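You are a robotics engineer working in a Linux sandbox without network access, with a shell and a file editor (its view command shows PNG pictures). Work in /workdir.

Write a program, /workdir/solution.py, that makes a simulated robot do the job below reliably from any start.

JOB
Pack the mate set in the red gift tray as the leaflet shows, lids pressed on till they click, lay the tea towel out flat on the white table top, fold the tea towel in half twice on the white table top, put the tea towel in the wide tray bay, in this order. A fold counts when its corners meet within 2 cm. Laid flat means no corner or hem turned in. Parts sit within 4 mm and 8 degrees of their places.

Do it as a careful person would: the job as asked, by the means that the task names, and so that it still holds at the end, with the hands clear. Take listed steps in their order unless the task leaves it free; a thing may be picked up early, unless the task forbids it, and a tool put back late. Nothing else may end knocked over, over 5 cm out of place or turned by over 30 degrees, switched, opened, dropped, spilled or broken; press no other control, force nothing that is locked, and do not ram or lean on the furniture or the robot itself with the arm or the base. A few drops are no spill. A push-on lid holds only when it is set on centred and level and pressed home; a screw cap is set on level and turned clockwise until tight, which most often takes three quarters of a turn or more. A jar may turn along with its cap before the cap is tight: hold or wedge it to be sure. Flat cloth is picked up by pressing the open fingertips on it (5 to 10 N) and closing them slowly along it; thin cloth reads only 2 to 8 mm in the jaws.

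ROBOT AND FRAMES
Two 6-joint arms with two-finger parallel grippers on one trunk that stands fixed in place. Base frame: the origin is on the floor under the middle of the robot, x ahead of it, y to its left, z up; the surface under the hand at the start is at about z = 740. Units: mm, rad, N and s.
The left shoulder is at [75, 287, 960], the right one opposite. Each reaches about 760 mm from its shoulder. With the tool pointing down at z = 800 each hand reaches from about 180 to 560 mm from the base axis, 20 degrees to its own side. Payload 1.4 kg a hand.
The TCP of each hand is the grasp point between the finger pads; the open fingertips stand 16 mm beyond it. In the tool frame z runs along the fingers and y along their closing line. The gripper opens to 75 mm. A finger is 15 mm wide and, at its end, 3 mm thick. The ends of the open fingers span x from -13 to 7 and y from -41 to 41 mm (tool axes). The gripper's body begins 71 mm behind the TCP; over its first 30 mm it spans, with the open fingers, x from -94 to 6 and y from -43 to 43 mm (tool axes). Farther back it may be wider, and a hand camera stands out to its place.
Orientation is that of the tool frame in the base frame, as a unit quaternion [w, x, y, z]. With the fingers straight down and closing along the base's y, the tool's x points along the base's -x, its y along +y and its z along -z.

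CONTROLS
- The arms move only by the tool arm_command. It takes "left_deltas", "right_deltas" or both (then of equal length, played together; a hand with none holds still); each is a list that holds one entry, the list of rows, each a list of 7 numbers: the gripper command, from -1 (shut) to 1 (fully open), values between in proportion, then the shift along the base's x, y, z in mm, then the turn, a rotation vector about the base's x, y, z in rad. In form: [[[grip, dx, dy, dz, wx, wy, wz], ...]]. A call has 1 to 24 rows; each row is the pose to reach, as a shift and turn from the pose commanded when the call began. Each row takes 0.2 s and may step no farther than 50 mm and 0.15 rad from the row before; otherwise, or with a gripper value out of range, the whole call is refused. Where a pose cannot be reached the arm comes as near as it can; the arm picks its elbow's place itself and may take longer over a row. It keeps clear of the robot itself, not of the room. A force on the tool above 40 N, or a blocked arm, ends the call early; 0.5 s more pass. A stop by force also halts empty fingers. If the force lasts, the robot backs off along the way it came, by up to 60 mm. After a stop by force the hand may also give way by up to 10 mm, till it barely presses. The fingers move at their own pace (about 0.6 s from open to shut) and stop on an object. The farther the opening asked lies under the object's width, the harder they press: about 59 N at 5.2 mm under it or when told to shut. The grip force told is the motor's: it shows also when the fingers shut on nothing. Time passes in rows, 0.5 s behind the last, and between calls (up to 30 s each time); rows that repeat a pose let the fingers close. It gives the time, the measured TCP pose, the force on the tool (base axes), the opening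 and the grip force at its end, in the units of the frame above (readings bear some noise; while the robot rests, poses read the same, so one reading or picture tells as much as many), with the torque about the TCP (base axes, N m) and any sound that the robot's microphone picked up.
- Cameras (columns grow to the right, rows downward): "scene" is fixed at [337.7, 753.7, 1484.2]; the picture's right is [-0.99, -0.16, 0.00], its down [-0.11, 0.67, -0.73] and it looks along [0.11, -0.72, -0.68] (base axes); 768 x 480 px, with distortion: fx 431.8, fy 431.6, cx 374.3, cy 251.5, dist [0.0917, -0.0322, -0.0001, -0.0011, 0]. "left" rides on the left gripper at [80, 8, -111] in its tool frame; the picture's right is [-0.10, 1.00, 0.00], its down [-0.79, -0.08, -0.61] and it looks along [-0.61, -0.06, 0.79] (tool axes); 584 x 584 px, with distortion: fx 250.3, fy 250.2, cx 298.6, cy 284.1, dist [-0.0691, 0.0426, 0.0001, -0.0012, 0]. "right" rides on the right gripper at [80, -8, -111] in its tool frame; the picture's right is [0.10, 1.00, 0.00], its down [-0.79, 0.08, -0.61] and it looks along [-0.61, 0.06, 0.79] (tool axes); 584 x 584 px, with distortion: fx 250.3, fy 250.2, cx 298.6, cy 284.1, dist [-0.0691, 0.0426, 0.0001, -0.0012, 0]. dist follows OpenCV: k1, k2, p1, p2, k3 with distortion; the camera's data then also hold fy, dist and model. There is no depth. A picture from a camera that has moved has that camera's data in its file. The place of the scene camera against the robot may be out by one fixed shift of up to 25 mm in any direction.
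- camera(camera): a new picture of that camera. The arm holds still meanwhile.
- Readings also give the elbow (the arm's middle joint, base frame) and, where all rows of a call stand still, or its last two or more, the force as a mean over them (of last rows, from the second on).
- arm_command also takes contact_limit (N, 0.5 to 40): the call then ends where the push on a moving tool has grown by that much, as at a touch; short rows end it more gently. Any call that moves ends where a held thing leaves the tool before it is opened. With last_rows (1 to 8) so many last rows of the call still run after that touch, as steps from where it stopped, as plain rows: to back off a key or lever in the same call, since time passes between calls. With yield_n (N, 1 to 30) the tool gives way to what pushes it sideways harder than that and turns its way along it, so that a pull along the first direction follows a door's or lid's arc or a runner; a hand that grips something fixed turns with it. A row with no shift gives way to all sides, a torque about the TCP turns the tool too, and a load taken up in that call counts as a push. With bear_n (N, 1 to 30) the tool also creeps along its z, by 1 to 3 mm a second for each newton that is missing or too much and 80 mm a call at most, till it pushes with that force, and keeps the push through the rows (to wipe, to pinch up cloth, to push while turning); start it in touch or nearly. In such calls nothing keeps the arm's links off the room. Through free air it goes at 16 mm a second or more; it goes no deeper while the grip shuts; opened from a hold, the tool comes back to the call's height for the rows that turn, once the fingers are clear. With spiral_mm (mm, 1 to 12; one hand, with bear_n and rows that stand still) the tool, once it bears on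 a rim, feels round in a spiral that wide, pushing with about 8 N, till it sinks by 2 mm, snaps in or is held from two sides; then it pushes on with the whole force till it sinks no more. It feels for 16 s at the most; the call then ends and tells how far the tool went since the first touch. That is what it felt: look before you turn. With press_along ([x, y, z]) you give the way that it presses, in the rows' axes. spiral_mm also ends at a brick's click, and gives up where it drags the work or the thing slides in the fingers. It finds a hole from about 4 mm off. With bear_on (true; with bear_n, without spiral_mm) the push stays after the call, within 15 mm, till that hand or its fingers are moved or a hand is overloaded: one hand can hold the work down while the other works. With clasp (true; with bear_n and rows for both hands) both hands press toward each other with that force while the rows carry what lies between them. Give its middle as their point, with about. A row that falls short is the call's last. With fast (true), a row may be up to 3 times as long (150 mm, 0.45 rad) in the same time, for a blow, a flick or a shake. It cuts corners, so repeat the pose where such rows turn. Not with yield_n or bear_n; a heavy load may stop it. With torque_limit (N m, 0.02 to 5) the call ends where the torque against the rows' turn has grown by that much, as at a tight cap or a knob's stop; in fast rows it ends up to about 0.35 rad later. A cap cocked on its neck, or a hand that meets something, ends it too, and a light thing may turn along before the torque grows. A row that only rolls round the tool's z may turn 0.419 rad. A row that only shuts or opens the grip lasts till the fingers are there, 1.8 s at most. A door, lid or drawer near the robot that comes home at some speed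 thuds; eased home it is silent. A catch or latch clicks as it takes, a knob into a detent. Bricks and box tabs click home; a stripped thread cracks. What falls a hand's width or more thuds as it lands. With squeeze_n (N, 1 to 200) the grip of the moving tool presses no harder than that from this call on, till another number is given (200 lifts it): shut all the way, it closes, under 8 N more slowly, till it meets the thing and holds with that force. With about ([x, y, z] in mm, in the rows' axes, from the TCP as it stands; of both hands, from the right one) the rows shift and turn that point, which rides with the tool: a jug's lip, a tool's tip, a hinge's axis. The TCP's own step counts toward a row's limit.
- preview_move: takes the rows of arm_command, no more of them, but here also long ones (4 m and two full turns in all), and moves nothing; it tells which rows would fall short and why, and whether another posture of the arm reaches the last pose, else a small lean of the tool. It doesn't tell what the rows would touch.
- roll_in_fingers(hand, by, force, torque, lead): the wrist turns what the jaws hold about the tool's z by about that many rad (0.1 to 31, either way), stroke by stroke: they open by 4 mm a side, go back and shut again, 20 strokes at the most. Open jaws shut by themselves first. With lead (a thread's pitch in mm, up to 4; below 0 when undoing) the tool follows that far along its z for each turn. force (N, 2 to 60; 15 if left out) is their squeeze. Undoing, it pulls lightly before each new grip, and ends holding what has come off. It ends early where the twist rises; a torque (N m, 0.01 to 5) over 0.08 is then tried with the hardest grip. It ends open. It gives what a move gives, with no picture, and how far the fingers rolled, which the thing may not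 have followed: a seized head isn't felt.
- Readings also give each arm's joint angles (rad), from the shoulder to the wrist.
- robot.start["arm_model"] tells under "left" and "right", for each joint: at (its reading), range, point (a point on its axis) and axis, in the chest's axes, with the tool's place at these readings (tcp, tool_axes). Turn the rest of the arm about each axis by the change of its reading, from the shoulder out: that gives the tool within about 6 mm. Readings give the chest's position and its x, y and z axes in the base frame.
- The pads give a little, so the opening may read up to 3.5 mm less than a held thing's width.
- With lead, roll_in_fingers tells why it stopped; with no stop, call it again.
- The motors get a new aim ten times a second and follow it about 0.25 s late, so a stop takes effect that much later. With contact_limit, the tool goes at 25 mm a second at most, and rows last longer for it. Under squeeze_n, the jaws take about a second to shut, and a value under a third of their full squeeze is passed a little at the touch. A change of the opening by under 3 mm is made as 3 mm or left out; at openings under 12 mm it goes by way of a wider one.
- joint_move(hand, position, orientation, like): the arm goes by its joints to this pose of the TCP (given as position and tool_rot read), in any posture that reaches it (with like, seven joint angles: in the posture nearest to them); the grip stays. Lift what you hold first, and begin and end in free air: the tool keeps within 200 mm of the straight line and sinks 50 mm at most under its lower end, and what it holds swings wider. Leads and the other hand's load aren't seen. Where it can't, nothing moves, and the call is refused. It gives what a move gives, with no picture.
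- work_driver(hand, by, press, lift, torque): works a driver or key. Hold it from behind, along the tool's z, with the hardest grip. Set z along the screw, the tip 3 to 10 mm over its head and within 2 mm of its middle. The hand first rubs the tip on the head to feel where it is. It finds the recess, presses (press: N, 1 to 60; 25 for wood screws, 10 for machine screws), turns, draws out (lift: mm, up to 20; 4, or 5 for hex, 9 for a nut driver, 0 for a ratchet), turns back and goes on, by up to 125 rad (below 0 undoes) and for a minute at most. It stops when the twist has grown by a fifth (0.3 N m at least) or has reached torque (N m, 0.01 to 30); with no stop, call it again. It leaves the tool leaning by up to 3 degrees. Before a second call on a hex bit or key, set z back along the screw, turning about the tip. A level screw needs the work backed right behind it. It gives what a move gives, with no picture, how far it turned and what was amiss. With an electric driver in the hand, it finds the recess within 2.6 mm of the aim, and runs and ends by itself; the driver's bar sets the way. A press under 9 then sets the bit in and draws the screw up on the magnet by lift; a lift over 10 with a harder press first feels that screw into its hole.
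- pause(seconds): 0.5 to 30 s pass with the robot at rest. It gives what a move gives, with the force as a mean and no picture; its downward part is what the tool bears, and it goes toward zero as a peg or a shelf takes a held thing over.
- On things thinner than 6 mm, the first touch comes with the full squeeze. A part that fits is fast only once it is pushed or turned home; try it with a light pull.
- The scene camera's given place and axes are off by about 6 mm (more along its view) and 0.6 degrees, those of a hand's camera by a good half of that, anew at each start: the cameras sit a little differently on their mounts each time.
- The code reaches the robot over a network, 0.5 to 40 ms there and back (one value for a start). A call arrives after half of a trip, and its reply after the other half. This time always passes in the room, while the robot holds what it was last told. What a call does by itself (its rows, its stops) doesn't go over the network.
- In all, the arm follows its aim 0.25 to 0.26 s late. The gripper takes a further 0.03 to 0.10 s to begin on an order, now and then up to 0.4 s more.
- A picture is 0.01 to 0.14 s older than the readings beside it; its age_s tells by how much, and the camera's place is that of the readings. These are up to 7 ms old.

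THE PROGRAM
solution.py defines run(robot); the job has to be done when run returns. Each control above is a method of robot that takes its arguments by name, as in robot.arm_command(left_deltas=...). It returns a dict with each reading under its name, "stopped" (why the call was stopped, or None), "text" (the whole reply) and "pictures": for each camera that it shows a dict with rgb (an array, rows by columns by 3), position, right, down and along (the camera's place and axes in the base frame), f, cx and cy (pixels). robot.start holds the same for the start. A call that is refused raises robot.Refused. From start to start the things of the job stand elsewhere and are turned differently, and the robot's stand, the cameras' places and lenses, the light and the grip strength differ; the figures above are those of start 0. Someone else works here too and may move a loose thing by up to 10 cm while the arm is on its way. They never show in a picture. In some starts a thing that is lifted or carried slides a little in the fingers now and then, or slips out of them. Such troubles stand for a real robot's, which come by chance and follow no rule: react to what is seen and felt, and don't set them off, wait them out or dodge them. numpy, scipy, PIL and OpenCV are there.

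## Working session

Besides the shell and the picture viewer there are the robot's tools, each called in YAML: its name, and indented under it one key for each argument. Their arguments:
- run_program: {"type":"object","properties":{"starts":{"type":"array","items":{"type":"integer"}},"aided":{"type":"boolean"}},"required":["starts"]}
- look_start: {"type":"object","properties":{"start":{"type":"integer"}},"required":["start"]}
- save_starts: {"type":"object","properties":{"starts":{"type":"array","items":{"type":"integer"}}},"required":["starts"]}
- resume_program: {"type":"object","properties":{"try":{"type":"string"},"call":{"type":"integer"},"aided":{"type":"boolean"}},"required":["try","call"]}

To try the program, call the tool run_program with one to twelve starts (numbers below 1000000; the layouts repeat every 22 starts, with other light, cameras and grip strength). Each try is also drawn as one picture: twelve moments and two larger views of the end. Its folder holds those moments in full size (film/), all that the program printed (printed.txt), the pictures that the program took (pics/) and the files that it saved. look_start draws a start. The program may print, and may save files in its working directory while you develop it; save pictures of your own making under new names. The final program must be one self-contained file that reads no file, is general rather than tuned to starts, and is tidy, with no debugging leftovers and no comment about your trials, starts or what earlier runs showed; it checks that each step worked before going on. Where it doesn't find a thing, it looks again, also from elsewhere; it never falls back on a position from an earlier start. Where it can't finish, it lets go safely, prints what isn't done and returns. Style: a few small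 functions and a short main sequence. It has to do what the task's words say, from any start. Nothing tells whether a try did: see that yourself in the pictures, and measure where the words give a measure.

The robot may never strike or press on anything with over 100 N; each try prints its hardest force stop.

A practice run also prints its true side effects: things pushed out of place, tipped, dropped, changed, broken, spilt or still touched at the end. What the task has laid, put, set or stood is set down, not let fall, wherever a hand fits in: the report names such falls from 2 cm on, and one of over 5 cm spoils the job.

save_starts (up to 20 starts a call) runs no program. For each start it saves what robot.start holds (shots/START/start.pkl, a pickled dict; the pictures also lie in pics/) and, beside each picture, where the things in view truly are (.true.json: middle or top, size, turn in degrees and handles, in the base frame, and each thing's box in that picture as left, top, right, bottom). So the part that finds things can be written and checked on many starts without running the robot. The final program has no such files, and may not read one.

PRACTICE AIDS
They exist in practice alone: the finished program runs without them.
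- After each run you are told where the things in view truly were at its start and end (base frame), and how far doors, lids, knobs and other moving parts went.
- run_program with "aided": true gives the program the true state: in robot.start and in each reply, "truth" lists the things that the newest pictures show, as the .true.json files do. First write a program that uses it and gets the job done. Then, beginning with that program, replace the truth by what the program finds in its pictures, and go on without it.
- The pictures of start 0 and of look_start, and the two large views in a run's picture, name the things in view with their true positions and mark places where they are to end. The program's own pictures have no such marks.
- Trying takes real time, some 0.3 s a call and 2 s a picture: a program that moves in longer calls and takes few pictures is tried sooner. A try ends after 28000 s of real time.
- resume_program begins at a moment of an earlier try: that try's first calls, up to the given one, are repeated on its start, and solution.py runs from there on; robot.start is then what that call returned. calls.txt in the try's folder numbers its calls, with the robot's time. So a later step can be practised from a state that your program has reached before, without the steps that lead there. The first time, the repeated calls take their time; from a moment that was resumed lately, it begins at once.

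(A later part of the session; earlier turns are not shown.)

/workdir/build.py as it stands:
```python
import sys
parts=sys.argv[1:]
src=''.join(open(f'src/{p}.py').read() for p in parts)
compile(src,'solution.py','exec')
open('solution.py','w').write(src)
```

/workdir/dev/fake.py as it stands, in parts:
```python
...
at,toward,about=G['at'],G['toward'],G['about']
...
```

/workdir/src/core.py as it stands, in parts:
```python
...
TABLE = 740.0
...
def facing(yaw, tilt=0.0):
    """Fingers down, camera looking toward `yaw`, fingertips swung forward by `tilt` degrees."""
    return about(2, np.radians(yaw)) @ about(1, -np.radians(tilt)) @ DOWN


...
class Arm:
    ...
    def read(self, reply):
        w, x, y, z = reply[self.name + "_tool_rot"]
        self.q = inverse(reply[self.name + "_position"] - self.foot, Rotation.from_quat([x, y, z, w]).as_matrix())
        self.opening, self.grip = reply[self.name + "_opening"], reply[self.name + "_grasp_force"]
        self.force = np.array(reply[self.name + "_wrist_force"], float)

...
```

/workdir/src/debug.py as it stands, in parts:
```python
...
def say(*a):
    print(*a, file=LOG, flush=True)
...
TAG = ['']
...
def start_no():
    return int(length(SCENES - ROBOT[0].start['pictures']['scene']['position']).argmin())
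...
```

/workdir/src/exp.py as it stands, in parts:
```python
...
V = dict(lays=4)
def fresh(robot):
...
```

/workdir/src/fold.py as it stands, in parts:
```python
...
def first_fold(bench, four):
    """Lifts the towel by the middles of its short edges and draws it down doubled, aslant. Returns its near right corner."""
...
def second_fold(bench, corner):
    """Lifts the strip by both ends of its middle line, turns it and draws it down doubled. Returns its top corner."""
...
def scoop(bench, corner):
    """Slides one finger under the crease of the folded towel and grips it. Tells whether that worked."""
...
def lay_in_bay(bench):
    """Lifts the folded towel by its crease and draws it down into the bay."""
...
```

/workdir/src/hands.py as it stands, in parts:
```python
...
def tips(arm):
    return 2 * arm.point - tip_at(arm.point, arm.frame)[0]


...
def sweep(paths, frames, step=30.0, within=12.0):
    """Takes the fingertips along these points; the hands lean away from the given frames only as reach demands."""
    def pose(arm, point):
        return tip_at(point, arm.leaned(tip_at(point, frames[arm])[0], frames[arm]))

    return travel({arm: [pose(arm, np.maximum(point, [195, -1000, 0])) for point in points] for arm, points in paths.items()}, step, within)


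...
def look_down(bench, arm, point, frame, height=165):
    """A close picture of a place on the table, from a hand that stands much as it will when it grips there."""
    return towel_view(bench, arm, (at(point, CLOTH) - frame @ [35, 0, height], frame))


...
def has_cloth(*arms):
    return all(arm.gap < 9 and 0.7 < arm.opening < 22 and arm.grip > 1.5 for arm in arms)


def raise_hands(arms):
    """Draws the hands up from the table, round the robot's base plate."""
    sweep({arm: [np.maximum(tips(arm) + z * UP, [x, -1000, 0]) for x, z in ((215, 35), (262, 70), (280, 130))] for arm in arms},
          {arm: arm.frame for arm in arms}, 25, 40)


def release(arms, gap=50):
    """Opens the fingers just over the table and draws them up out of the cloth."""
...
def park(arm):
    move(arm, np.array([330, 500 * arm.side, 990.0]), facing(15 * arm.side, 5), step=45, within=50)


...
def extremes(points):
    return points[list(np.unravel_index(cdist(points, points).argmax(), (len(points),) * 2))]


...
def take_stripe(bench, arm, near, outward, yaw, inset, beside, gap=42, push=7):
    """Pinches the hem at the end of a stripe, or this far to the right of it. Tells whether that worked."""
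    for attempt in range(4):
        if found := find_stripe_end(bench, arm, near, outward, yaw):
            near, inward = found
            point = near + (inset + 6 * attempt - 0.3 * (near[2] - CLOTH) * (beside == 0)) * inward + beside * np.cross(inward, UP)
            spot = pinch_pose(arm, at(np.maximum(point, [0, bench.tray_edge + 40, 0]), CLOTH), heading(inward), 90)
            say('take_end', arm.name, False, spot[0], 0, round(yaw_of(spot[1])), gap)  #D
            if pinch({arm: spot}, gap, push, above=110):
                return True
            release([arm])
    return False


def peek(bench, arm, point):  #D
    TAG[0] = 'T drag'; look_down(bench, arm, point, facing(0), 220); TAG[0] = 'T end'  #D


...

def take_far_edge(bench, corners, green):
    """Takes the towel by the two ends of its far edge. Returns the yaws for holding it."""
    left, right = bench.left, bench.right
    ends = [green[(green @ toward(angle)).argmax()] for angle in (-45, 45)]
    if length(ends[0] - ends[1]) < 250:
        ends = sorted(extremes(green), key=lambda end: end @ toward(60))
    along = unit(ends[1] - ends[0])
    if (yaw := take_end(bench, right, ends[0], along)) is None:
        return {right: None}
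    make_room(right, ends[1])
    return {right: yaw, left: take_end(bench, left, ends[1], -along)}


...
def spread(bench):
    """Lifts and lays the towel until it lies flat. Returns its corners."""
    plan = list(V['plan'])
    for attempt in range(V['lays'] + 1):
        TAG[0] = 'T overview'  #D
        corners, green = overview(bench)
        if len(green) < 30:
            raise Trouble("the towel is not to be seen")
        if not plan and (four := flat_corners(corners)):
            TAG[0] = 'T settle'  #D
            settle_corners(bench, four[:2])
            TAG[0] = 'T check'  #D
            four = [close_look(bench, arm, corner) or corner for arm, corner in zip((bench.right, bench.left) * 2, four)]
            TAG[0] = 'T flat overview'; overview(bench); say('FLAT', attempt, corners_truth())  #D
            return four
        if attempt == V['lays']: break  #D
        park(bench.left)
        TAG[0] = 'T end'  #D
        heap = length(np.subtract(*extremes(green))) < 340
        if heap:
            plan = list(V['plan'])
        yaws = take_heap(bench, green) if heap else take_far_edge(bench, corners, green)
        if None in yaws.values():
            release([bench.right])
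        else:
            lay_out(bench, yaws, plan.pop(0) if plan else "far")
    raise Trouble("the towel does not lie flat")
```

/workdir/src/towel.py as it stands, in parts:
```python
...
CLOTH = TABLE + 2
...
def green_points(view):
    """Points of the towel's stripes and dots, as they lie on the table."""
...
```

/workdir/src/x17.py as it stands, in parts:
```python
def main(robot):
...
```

```bash
cd /workdir; cat src/fold.py; cat src/exp.py; cat src/x16.py; cat src/x17.py; cat src/debug.py
```

```text
# ---------------------------------------------------------------- folding the towel

HALF = TOWEL / 2


def along_hem(first, second):
    """The pose of a corner, turned so that its long edge points at the other corner."""
    swing = heading(second[0] - first[0]) - heading(first[1][:, 0])
    return first[0], about(2, np.radians(swing)) @ first[1]


def crease_poses(tilts, span, middle, yaw):
    """Poses of the hands at both ends of a crease. They lean along it by their tilts, and about it as reach demands."""
    poses = {}
    for arm, tilt in tilts.items():
        point, frame = middle + arm.side * span / 2 * toward(yaw), facing(yaw, tilt)
        options = [tip_at(point, turn(toward(yaw) * np.radians(lean)) @ frame) for lean in sorted(range(-75, 76, 3), key=abs)]
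        fits = (pose for pose in options if arm.reaches(*pose, 0.03) and off_base(pose) > 0)
        poses[arm] = next(fits, None) or tip_at(point, arm.leaned(options[0][0], frame))
    return poses


def carry(tilts, span, way, step):
    """Takes a crease along a way of (middle, yaw)."""
    poses = [crease_poses(tilts, span, *stop) for stop in way]
    return travel({arm: [pose[arm] for pose in poses] for arm in tilts}, step, 12)


def fold_way(start, start_yaw, end, yaw, size, drag):
    """The way up into the hang, and the way down onto the table with the crease leading. A size below 0 leads away."""
    back, size = toward(yaw - 90) * np.sign(size), abs(size)
    down = [(at(end, TABLE + height) + distance * back, yaw) for distance, height in taut_way(size, drag)]
    top, middle = TABLE + size + 25, at([400, end[1]], 0)
    up = [(at(start + (middle - start) * share, TABLE + size * rise), start_yaw + (yaw - start_yaw) * share)
          for share, rise in ((0, 0.25), (0.15, 0.6), (0.5, 1.0))]
    return up + [(at(middle, top), yaw), (at(down[0][0], top), yaw), down[0]], down[1:]


def crease(bench, tilts, end, yaw, size, drag):
    """Lifts the pinched towel and draws it down doubled."""
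    ends = {arm: tips(arm) for arm in tilts}
    across = ends[bench.left] - ends[bench.right]
    up, down = fold_way(sum(ends.values()) / 2, heading(across), end, yaw, size, drag)
    carry(tilts, length(across) - 2, up + up[-1:] * 2, 20)
    scene('fold hang')  #D
    carry(tilts, length(across) - 2, down, 15)
    scene('fold laid')  #D
    fingers({arm: 46 for arm in tilts})
    lead = 14 * toward(yaw + 90) * np.sign(size)
    travel({arm: [(arm.point + lead + z * UP, arm.frame) for z in (15, 60)] for arm in tilts}, 15, 30)
    travel({arm: [(arm.point + 70 * arm.side * toward(yaw) + 60 * UP, arm.frame)] for arm in tilts}, 30, 30)


def aim(bench, arm, corner, spot, yaw, height=CLOTH):
    """A corner's pose after a close look at the dots round a spot of the towel."""
    point = placed(corner, spot)
    TAG[0] = 'T fold aim'  #D
    return by_dots(look_down(bench, arm, point, pinch_pose(arm, point, yaw)[1]), corner, spot, height) or corner


def top_corner(bench, yaw, hand):
    """The open corner of the folded towel whose long edge heads this way. `hand` tells to which side the short edge goes."""
    TAG[0] = 'T fold overview'  #D
    corners, _ = overview(bench, stacked=True)
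    say('RESULT', rel(), TRUTH['tea towel']['top_z'])  #D
    park(bench.left)
    for pose in corners:
        if pose[1][:, 0] @ toward(yaw) > 0.85 and pose[1][2, 2] * hand > 0:
            return pose
    raise Trouble("the folded towel shows no open corner")


def first_fold(bench, four):
    """Lifts the towel by the middles of its short edges and draws it down doubled, aslant. Returns its near right corner."""
    left, right = bench.left, bench.right
    park(left)
    spots = {}
    for arm, two, inset in ((right, four[:2], 95), (left, four[1::-1], 45)):
        corner = aim(bench, arm, along_hem(*two), [inset, HALF[1], 0], 90)
        spots[arm] = pinch_pose(arm, placed(corner, [15, HALF[1] + 2, 0]), 90 + wrap(heading(corner[1][:, 0]) - 90, 180))
    say('MID', [s[0] for s in spots.values()], corners().mean(0) + bench.d)  #D
    if not pinch(spots, 44):
        raise Trouble("the towel's middle could not be pinched")
    crease(bench, {left: 0, right: 0}, at([385, max(150, bench.tray_edge + 275)], 0) + 86 * toward(20), 110, -HALF[1], 35)
    return top_corner(bench, 110, -1)


def second_fold(bench, corner):
    """Lifts the strip by both ends of its middle line, turns it and draws it down doubled. Returns its top corner."""
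    left, right, span = bench.left, bench.right, 134
    spot = [HALF[0], HALF[1] / 2, 0]
    corner = aim(bench, right, corner, spot, 20, CLOTH + 4)
    middle, yaw = placed(corner, spot), heading(corner[1][:, 1])
    lean = np.clip(24 + 0.3 * (middle[0] - 375), 16, 34)
    tilts = {left: lean - 42, right: lean}
    poses = crease_poses(tilts, span, middle + 45 * UP, yaw)
    travel({left: [(poses[left][0] + [0, 140, z], poses[left][1]) for z in (60, 0)],
            right: [(poses[right][0] + [20, -20, 50], poses[right][1]), poses[right]]}, 40, 20)
    before = corners()  #D
    held = pinch({arm: (middle + arm.side * span / 2 * toward(yaw), facing(yaw, tilt)) for arm, tilt in tilts.items()}, *V['pinch2'], above=45)
    TAG[0] = 'T pinched'; View(right); View(left); say('MID2', middle, yaw, right.opening, left.opening, (corners() - before)[:, :2].tolist())  #D
    if not held:
        raise Trouble("the strip's middle could not be pinched")
    crease(bench, tilts, np.array([310, 110, 0]), 85, HALF[0], 25)
    return top_corner(bench, 175, -1)


def scoop(bench, corner):
    """Slides one finger under the crease of the folded towel and grips it. Tells whether that worked."""
    arm, lean = bench.right, np.radians(30)
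    corner = aim(bench, arm, corner, [HALF[0] - 70, HALF[1] / 2, 0], 85, CLOTH + 8)
    inward = -corner[1][:, 0]
    frame = turn(np.cross(inward, UP) * lean) @ facing(heading(inward) + 90)
    low = tip_at(placed(corner, [HALF[0] - 20, HALF[1] / 2, 0]), frame)[0] + (22 * np.sin(lean) + 1) * UP

    def rows(way):
        return {arm: [(low + ahead * inward + z * UP, frame) for ahead, z in way]}

    arm.gap = 44
    travel(rows([(-20, 70), (-25, 12)]), 30, 4)
    play(rows([(-25, 3), (-22, 0), (-15, 0), (-5, 0), (5, 0), (12, 0), (12, 0)]), pushes=[0, 1, 1, 1, 1, 1, 1])
    TAG[0] = 'T scooped'; View(arm)  #D
    gaps = np.r_[np.linspace(40, 12, 6), [0] * 5]
    play(rows([(12 - shut * np.cos(lean) / 4, -shut * np.sin(lean) * 0.4) for shut in 44 - np.maximum(gaps, 12)]), {arm: gaps})
    fingers({arm: 0})
    say('MID3', arm.opening, arm.grip); View(arm); say('RESULT pinched', rel())  #D
    return has_cloth(arm)


def lay_in_bay(bench):
    """Lifts the folded towel by its crease and draws it down into the bay."""
    arm, bay = bench.right, placed(bench.tray, BAY)
    start, upright = tips(arm), {arm: facing(90)}
    sweep({arm: [start + [25, 0, 60]]}, {arm: arm.frame}, 20)
    sweep({arm: [start + [120, 0, 200], start + [130, -20, 275]]}, upright, 20)
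    way = [[bay[0] + 112 - distance, bay[1], TABLE + 8 + height] for distance, height in taut_way(215, 20)]
    sweep({arm: [[380, bay[1] + 60, 1030], at(way[0], 1030), way[0], way[0]]}, upright, 20)
    scene('bay hang'); say('RESULT bayhang', rel())  #D
    sweep({arm: way[1:4]}, upright, 15)
    sweep({arm: way[4:]}, {arm: about(1, np.radians(20)) @ upright[arm]}, 15)
    fingers({arm: 36})
    release([arm], 36)
    TAG[0] = 'T bay'; look_down(bench, arm, bay, facing(0), 230); say('RESULT bay', rel(), TRUTH['tea towel']['top_z'], corners().mean(0) + bench.d - bay)  #D

class Desk: pass
V = dict(lays=4)
def fresh(robot):
    L, R = Arm(robot, 'left'), Arm(robot, 'right')
    TAG[0] = 'cal'; say('start', start_no())
    b = Desk(); b.left, b.right = L, R
    b.tray = calibrate(R)
    move(R, [330, -580, 1000], facing(-30, 10))
    calibrate(L, b.tray)
    b.d = b.tray[0] - at(TRUTH['red gift tray']['centre'], TABLE)
    b.tray_edge = b.tray[0][1] + 212
    b.right_edge = max(b.tray[0][1] + 212 + 50, -70)
    return b
def rel(): c = corners(); return (c - c.mean(0)).round().astype(int).tolist()
def corners_truth():
    c = corners(); return (pdist(c[:, :2]) - pdist([[0, 0], [465, 0], [465, 349], [0, 349]])).round(), c[:, 2], TRUTH['tea towel']['lies_open'], TRUTH['tea towel']['top_z']
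def main(robot):
    b = fresh(robot); N = [0, 1, 2, 3, 4, 5, 6, 7, 8, 10, 11, 12].index(start_no())
    V.update(plan=[("near", "over near", "far"), ("over far", "far")][N % 2], beside=[36, 36, 55, 55][N % 4], lays=4, pinch2=[(72, 16), (72, 16), (62, 12), (62, 12)][N % 4]); say('variant', V)
    four = spread(b)
    c = second_fold(b, first_fold(b, four))
    if scoop(b, c): lay_in_bay(b)
def main(robot):
    b = fresh(robot); N = start_no() // 22
    V.update(film=False, how=N); say('variant', V)
    TAG[0] = 'T overview'; _, green = overview(b); park(b.left); TAG[0] = 'T end'
    yaws = take_heap(b, green)
    if None not in yaws.values(): lay_out(b, yaws, 'near')
    else: release([b.right, b.left])
    TAG[0] = 'T overview'; overview(b)


import pickle, time, traceback
np.set_printoptions(precision=1, suppress=True, linewidth=200)
LOG = open("log.txt", "w")
PICS = []
FITS = []
SCORE = [0, 0]
TRUTH = {}
T0 = time.time()
def say(*a):
    print(*a, file=LOG, flush=True)
def note(reply, rows, first, options):
    for arm, poses in rows.items():
        p, R = poses[min(first + 23, len(poses) - 1)]
        say(f"  t{reply['time_s']:.1f} r{time.time()-T0:.0f} {arm.name[0]} n{len(poses)}", p, 'e', arm.point - p, np.degrees(turn_vector(arm.frame @ R.T)), 'F', arm.force, 'op', arm.opening, options or '', reply['stopped'] or '')
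    extra = [l for l in reply['text'].split('\n') if not l.startswith(('left_', 'right_', 'chest', 'time_s')) and 'joints allow' not in l]
    extra = [l[:110] for l in extra if 'stops so far' not in l]
    if extra: say('    >>', extra)
TAG = ['']
def keep(reply, name, arm=None, tag=''):
    tag = tag or TAG[0]; del FITS[:]
    p = reply['pictures'][name]
    for t in reply.get('truth') or []: TRUTH[t['name']] = t
    PICS.append(dict(cam=name, tag=tag, taken=reply.get('taken'), pic={k: (cv2.imencode('.png', np.array(p[k]))[1] if k == 'rgb' else p[k]) for k in p.keys()}, truth=reply.get('truth'),
        arm=arm and {k: v for k, v in arm.__dict__.items() if k != 'robot'}))
    t = TRUTH.get('tea towel')
    say('PIC', len(PICS) - 1, name, tag, *((np.array(t['own_corners']).astype(int).tolist(), t['lies_open'], t['top_z']) if t and (tag.startswith('T') or name == 'scene') else ()))
def shot(robot, name, arm=None, tag='T'):
    keep(robot.camera(camera=name), name, arm, tag)
def corners():
    return np.array(TRUTH['tea towel']['own_corners'])
def run(robot):
    ROBOT.append(robot)
    try:
        main(robot)
    except Exception:
        say(traceback.format_exc()); print(traceback.format_exc()[-150:])
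    pickle.dump(PICS, open('log.pkl', 'wb'))
NAMES = {("tin", "green"): "green yerba tin", ("tin", "pink"): "pink sugar tin", ("tin", "orange"): "orange coffee tin", ("cup", "cup"): "wooden mate cup",
         ("lid", "green"): "green tin lid", ("lid", "pink"): "pink tin lid", ("lid", "orange"): "orange tin lid", "straw": "steel drinking straw"}
def true_miss(key):
    if NAMES[key] not in TRUTH: return ''
    t, tr = TRUTH[NAMES[key]], TRUTH['red gift tray']
    P = at(tr['centre'], 740), about(2, np.radians(wrap(tr['yaw'], 90)))
    goal = STRAW_SEAT[0] if key == 'straw' else at(RINGS[key[1]], SEAT_HEIGHTS[key[0]] + HEIGHTS[key[0]] / 2)
    return f"TRUE {placed(P, goal) - t['centre']} tilt {t['tilt']} tray {tr['centre'][:2]} {tr['yaw']}"
SCENES = np.array([[338, 754, 1484], [236, 1400, 1979], [-519, 797, 2226], [156, -425, 1776], [208, -835, 1928], [-326, 812, 2268], [331, 1068, 1771], [42, -158, 2112], [104, 756, 1421], [116, 385, 1684], [344, 506, 1565], [246, 730, 1453], [-216, 669, 1892], [68, 250, 2211], [-287, 766, 2322], [-362, -1708, 2275], [163, 761, 1502], [169, -710, 1705], [14, 1080, 1592], [42, -868, 2013], [-100, -1410, 1892], [262, -1164, 1674], [230, 790, 1944], [-216, 1721, 2261], [68, 263, 1856], [169, -256, 1815], [301, -577, 1696], [211, -574, 1701], [310, 1028, 1818], [230, -591, 1612], [183, -901, 1413], [209, 607, 1507], [78, 858, 1632], [-60, 1000, 2182], [78, -877, 1955], [-503, 854, 2146], [-17, 392, 1730], [175, 710, 1536], [-796, -2533, 1814], [73, 913, 1107], [-88, -741, 2011], [-191, -1916, 2148], [206, 157, 1855], [47, -1097, 2282], [-57, -688, 2006], [210, 1340, 2052], [246, -659, 1699], [191, -666, 1669], [353, -789, 1476], [-367, 724, 2296], [272, 831, 1495], [-453, -2289, 2268], [206, 153, 1881], [137, -459, 1795], [84, 983, 2102], [209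, 525, 1655], [-234, 802, 2319], [-367, 854, 2232], [-368, 715, 2312], [57, 17, 1876], [10, 113, 1872], [201, 18, 1944], [58, -972, 1889], [110, -1232, 1633], [-57, -74, 2174], [-540, -2348, 2329], [331, 800, 1409], [212, 870, 1959], [181, -193, 1905], [202, -807, 1555], [218, -547, 1707], [-649, -985, 1921], [406, 788, 1561], [222, 624, 1503], [67, -1156, 1634], [295, 513, 1618], [383, 639, 1395], [201, -73, 1840], [209, 781, 1435], [124, 96, 1889]])
ROBOT = []
def start_no():
    return int(length(SCENES - ROBOT[0].start['pictures']['scene']['position']).argmin())
def scene(tag):
    shot(ROBOT[0], 'scene', None, tag)
def hide_board(view):
    for n in ('green tin lid', 'green yerba tin'):
        if n in TRUTH: view.hide(np.vstack([circle(TRUTH[n]['centre'] + np.array([0, 0, z]), 55) for z in ((-10, 15) if 'lid' in n else (-45, 45))]))
```

```bash
cd /workdir/dev; cat h3.py; cat top.py; cat lg.sh; ls ../runs 2>/dev/null | tail -15; ls ..
```

```text
"""h3.py cols scale run:a-b ... : hand pictures rectified on the table around y=0, true corners numbered, pinches that follow"""
from top import *
ims=[];labs=[]
for a in sys.argv[3:]:
    run,_,sel=a.partition(':');L=data(run);T=open(f'/workdir/runs/{run}/log.txt').read().split('\n')
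    I=[i for i,e in enumerate(L) if e['tag'].startswith(sel[1:])] if sel[0]=='@' else range(int(sel.split('-')[0]),int(sel.split('-')[-1])+1)
    for i in I:
        e=L[i]
        if e['cam']=='scene':continue
        v=replay(S,e);c=v.hand[0];sc=float(sys.argv[2]);W=sc*160
        im,px=rect([v],sc,c[1]+W,c[1]-W,c[0]+W,c[0]-W);t=th(e,'tea towel')
        for k,p in enumerate(np.array(t['own_corners'])+e['d'] if t else[]):
            q=px(v.ground(v.project(p),743)[0]);cv2.circle(im,q,3,(0,0,255),-1);cv2.putText(im,f'{k} z{p[2]-740:.0f}',(q[0]+5,q[1]),0,.4,(0,0,255))
        k=next(k for k,l in enumerate(T) if l.startswith(f'PIC {i} '))
        for l in T[k+1:]:
            if l.startswith('PIC'):break
            if m:=re.match(r'take_end (\w+) (\w+) \[(.*)\] (\S+) (\S+) (\S+)',l):
                p=np.array(m[3].split(),float);u=S.toward(float(m[5])+90)*float(m[6])/2;cv2.line(im,px(p-u),px(p+u),(255,0,0) if m[1]=='left' else(200,0,200),2)
            if l.startswith('held'):cv2.putText(im,l[5:30],(4,36),0,.5,(255,0,0))
        ims.append(im);labs.append(f"{run[9:]}:{i} {e['tag'][2:]} {c[:2].round()}")
mont(ims,'../v/a.png',int(sys.argv[1]),None,labs)
"""top.py cols run[:first-last] ... : each overview rectified to one top view (x up, y left), with the following pinches"""
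from c1 import *
import re
S=load('core','vision','tray','towel')
def rect(vs,sc=2.2,y0=520,y1=-200,x0=660,x1=130):
    xs,ys=np.arange(x0,x1,-sc),np.arange(y0,y1,-sc);g=np.stack([*np.meshgrid(xs,ys,indexing='ij'),np.full((len(xs),len(ys)),743.)],-1)
    out=np.full(g.shape,90,np.uint8);best=np.full(g.shape[:2],1e9)
    for v in vs:
        uv=v.project(g).astype(np.float32);ok=cv2.remap(v.free,uv[...,0],uv[...,1],cv2.INTER_NEAREST)>0;d=np.where(ok,S.length(g-v.eye[0]),2e9)
        im=cv2.remap(v.raw[...,::-1].copy(),uv[...,0],uv[...,1],cv2.INTER_LINEAR);out[d<best]=im[d<best];best=np.minimum(best,d)
    return out,lambda p:(int((y0-p[1])/sc),int((x0-p[0])/sc))
if __name__=='__main__':
  ims=[];labs=[]
  for a in sys.argv[2:]:
    run,_,sel=a.partition(':');L=data(run);T=open(f'/workdir/runs/{run}/log.txt').read().split('\n');lo,hi=map(int,sel.split('-')) if sel else(0,999);i=0
    while i<len(L):
        if 'overview' not in L[i]['tag'] or not lo<=i<=hi:i+=1;continue
        j=i
        while j<len(L) and j<i+4 and L[j]['tag']==L[i]['tag']:j+=1
        im,px=rect([replay(S,e) for e in L[i:j]]);t=th(L[j-1],'tea towel')
        for c in(t['own_corners'] if t else[]):cv2.circle(im,px(c+L[i]['d']),2,(0,0,255),-1)
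        k=next(k for k,l in enumerate(T) if l.startswith(f'PIC {j-1} '))
        for l in T[k+1:]:
            if 'overview' in l and l.startswith('PIC'):break
            if m:=re.match(r'take_end (\w+) (\w+) \[(.*)\] (\S+) (\S+) (\S+)',l):
                p=np.array(m[3].split(),float);u=S.toward(float(m[5])+90)*float(m[6])/2;cv2.line(im,px(p-u),px(p+u),(255,0,0) if m[1]=='left' else(200,0,200),2)
            if l.startswith('corners'):
                for c in re.findall(r'array\(\[(.*?)\]',l):cv2.circle(im,px(np.array(c.split(','),float)),5,(0,140,255),1)
        ims.append(im);labs.append(f"{run[9:]}:{i} {t and t['lies_open']}");i=j
  mont(ims,'../v/a.png',int(sys.argv[1]),None,labs)
#!/bin/bash
# lg.sh run pattern : compact log view
for d in /workdir/runs/$1_start*; do echo "== ${d##*/}"; grep -E "$2" $d/log.txt | sed -E 's/array\(//g; s/\)//g; s/ +/ /g; s/\[ /[/g; s/PIC ([0-9]+) scene/#\1/; s/\], \[/|/g; s/, /,/g; s/take_end/te/; s/right/R/; s/left/L/; s/np.float64\(//g; s/ 74[0-9]\.[0-9]? ?\]/]/g' | tr '\n' ';' | sed 's/;#/\n#/g; s/;corners/\n  corners/g'; echo; done
034_start5
034_start52
034_start8
035_start0
035_start22
035_start25
035_start27
035_start3
035_start30
035_start44
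035_start47
035_start49
035_start5
035_start52
035_start8
build.py
dev
pics
runs
shots
solution.py
src
start0
v
```

```bash
cd /workdir/dev; python3 h3.py 5 2.2 035_start0:@T\ drag 035_start3:@T\ drag 035_start8:@T\ drag 035_start5:@T\ drag; cp ../v/a.png ../v/b.png; python3 top.py 4 035_start0 035_start3 035_start8 035_start5
```

```text
(no output)
```

View /workdir/v/b.png

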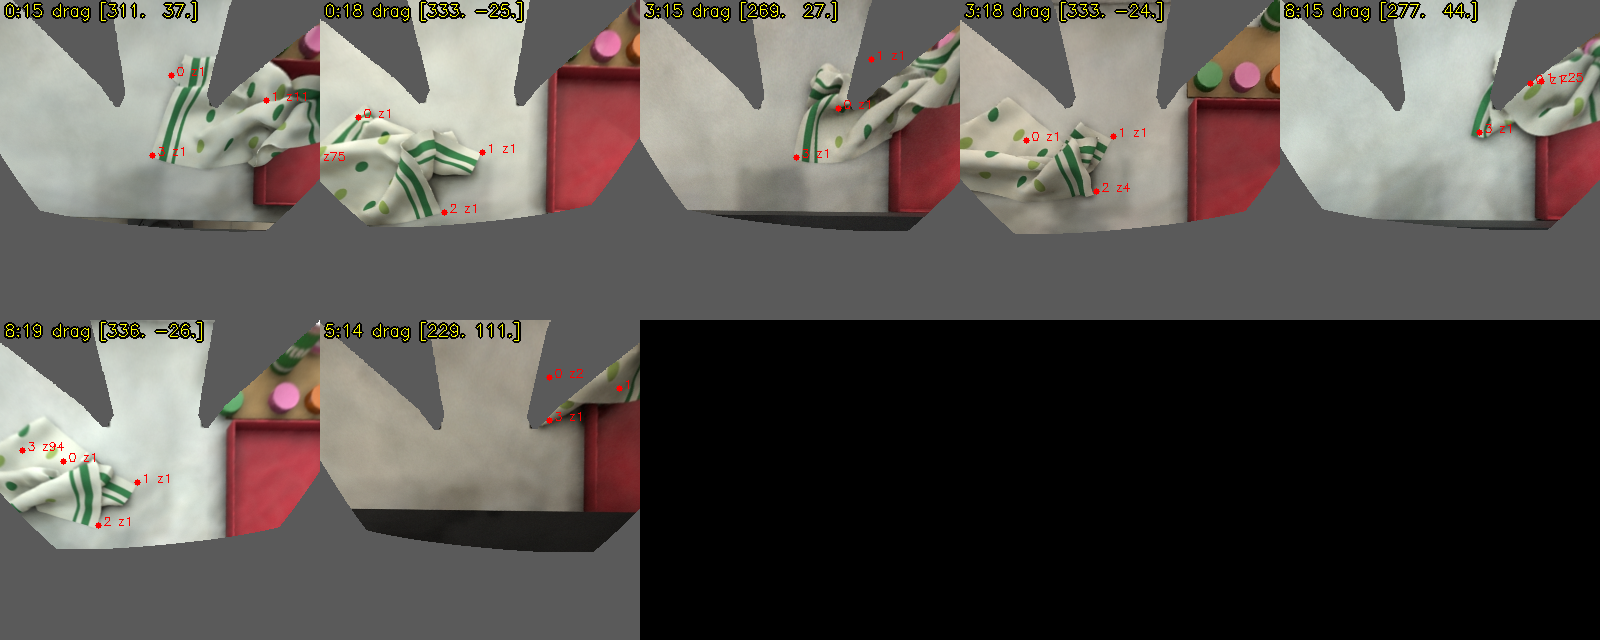

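View /workdir/v/a.png

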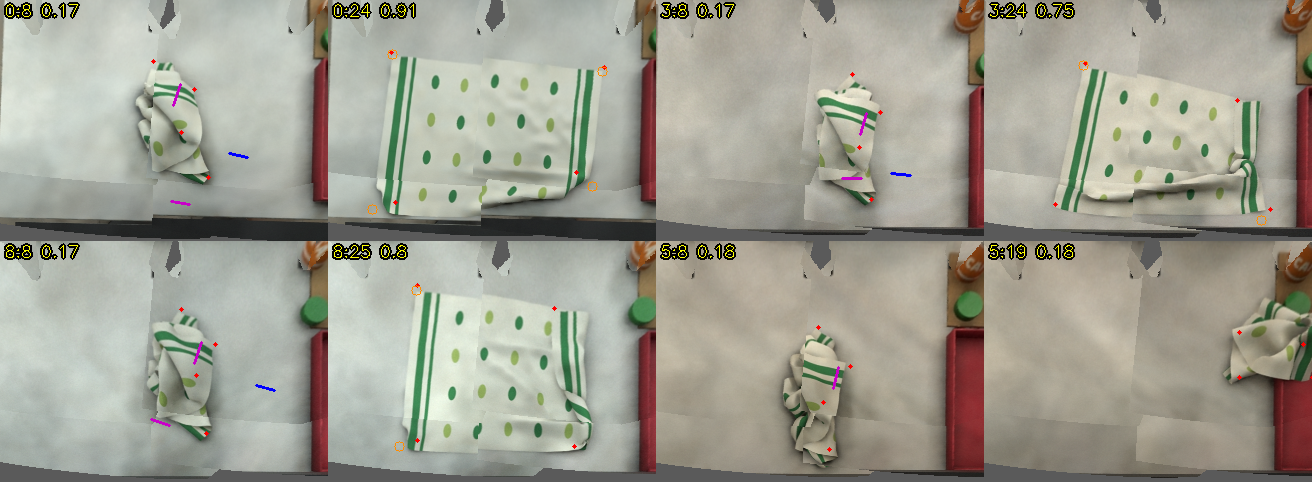

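```bash
cd /workdir; python3 - <<'E'
import re
s=open('src/hands.py').read()
a=s.index('def peek('); b=s.index('def take_far_edge')
new='''def trailing_end(bench, arm, point, outward):
    """The green point that lies farthest out in a direction, as seen from above a place; or None."""
    TAG[0] = 'T drag'  #D
    green = green_points(look_down(bench, arm, point, facing(0), 220))
    TAG[0] = 'T end'  #D
    green = green[green[:, 1] > bench.tray_edge + 10]
    return green[(green @ outward).argmax()] if len(green) else None


def take_heap(bench, green):
    """Draws a heap open by the end of its top stripe and takes the two corners that this lays bare. Returns the yaws for holding it."""
    left, right = bench.left, bench.right
    near, y = min(extremes(green), key=lambda end: end[0]), bench.right_edge + 45
    frames = {left: facing(0), right: facing(10, 10)}
    if not take_stripe(bench, right, green.mean(0) + [20, -80, 0], toward(-80), 70, 30, 0, 48, 10):
        return {right: None}
    start = tips(right)
    sweep({right: [start + [0, -20, 25], at(start + [10, -70, 0], TABLE + 150), [380, near[1] - 190, TABLE + 230],
                   [390, near[1] - 270, TABLE + 150], [390, near[1] - 320, TABLE + 70]]}, frames)
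    end = trailing_end(bench, left, near + [30, -60, 0], toward(135))
    if end is None or end[1] < max(tips(right)[1] + 230, bench.tray_edge + 60):
        park(left)
        sweep({right: [at(tips(right), TABLE + 260), [340, y + 230, TABLE + 260], [320, y + 90, TABLE + 100], [300, y, TABLE + 20]]}, frames)
        release([right])
        park(right)
        end = trailing_end(bench, left, [290, y + 150, 0], toward(135))
    if end is None or not take_stripe(bench, left, end, toward(190), 0, 13, V['beside']):
        return {right: None}
    raise_hands([left, right])
    if has_cloth(right):
        sweep({right: [[330, y, TABLE + 150], [300, y, TABLE + 60], [290, y, TABLE + 20]],
               left: [[330, y + 330, TABLE + 170], *[[290, y + 350, TABLE + 170]] * 2]}, frames)
        release([right])
    sweep({left: [[275, y + V['pull'], TABLE + 120]]}, frames)
    end = trailing_end(bench, right, [300, y + 30, 0], toward(205))
    return {left: 0, right: 0 if end is not None and take_stripe(bench, right, end, toward(185), 0, 13, -V['beside']) else None}


'''
s=s[:a]+new+s[b:]
s=s.replace("point = near + (inset + 6 * attempt - 0.3 * (near[2] - CLOTH) * (beside == 0)) * inward","point = near + (inset + 6 * attempt - 0.3 * (near[2] - CLOTH)) * inward")
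s=s.replace("""            release([bench.right])
        else:""","""            release([bench.right, bench.left])
        else:""")
open('src/hands.py','w').write(s)
open('src/x18.py','w').write('''def main(robot):
    b = fresh(robot); N = start_no()
    V.update(plan=("near",), beside=4, pull=[430, 470][N % 2], lays=3, film=True, pinch2=(72, 16)); say('variant', V)
    four = spread(b)
    c = second_fold(b, first_fold(b, four))
    if scoop(b, c): lay_in_bay(b)
''')
E
python3 build.py core vision tray towel hands fold debug exp x18; cd dev; cat dry.py | head -40
```

```text
from fake import *
G['V'].update(plan=("over near","far"),beside=36,lays=2,pinch2=(72,16));G['TAG'][0]='T'
c,g=G['overview'](b);print(len(c),R.t);y=G['take_heap'](b,g);print(y.values(),R.t)
for how in('near','over far'):G['lay_out'](b,{b.right:0,b.left:0},how);G['fingers']({b.left:0,b.right:0})
four=G['spread'](b);print([f[0] for f in four],R.t)
old=G['crease']
def crease(bench,tilts,end,yaw,size,drag):
    old(bench,tilts,end,yaw,size,drag)
    if yaw==110:f=about(2,np.radians(110))@about(0,np.pi);R.towel=at(end,742)-f@[230,172,0],f;R.size=460,172
    else:f=about(2,np.radians(175))@about(0,np.pi);R.towel=at(end,742)-f@[230,86,0],f;R.size=230,172
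G['crease']=crease
c=G['second_fold'](b,G['first_fold'](b,four));print(c,R.t);print(G['scoop'](b,c));G['lay_in_bay'](b);print(R.t,R.calls)
```

```bash
cd /workdir/dev; sed -i 's/beside=36,/beside=4,pull=430,film=False,/' dry.py; timeout 500 python3 dry.py 2>&1 | tail -8
```

```text
4 7.8999999999999995
dict_values([0, 0]) 83.59999999999997
[array([208.2, -70.1, 742. ]), array([207.8, 389.9, 742. ]), array([553. , -70.1, 742. ]), array([552.8, 390.1, 742. ])] 331.40000000000026
(array([529. ,   4.6, 745. ]), array([[-1. ,  0.1,  0. ],
       [ 0.1,  1. ,  0. ],
       [ 0. ,  0. , -1. ]])) 439.4000000000001
True
484.09999999999997 323
```

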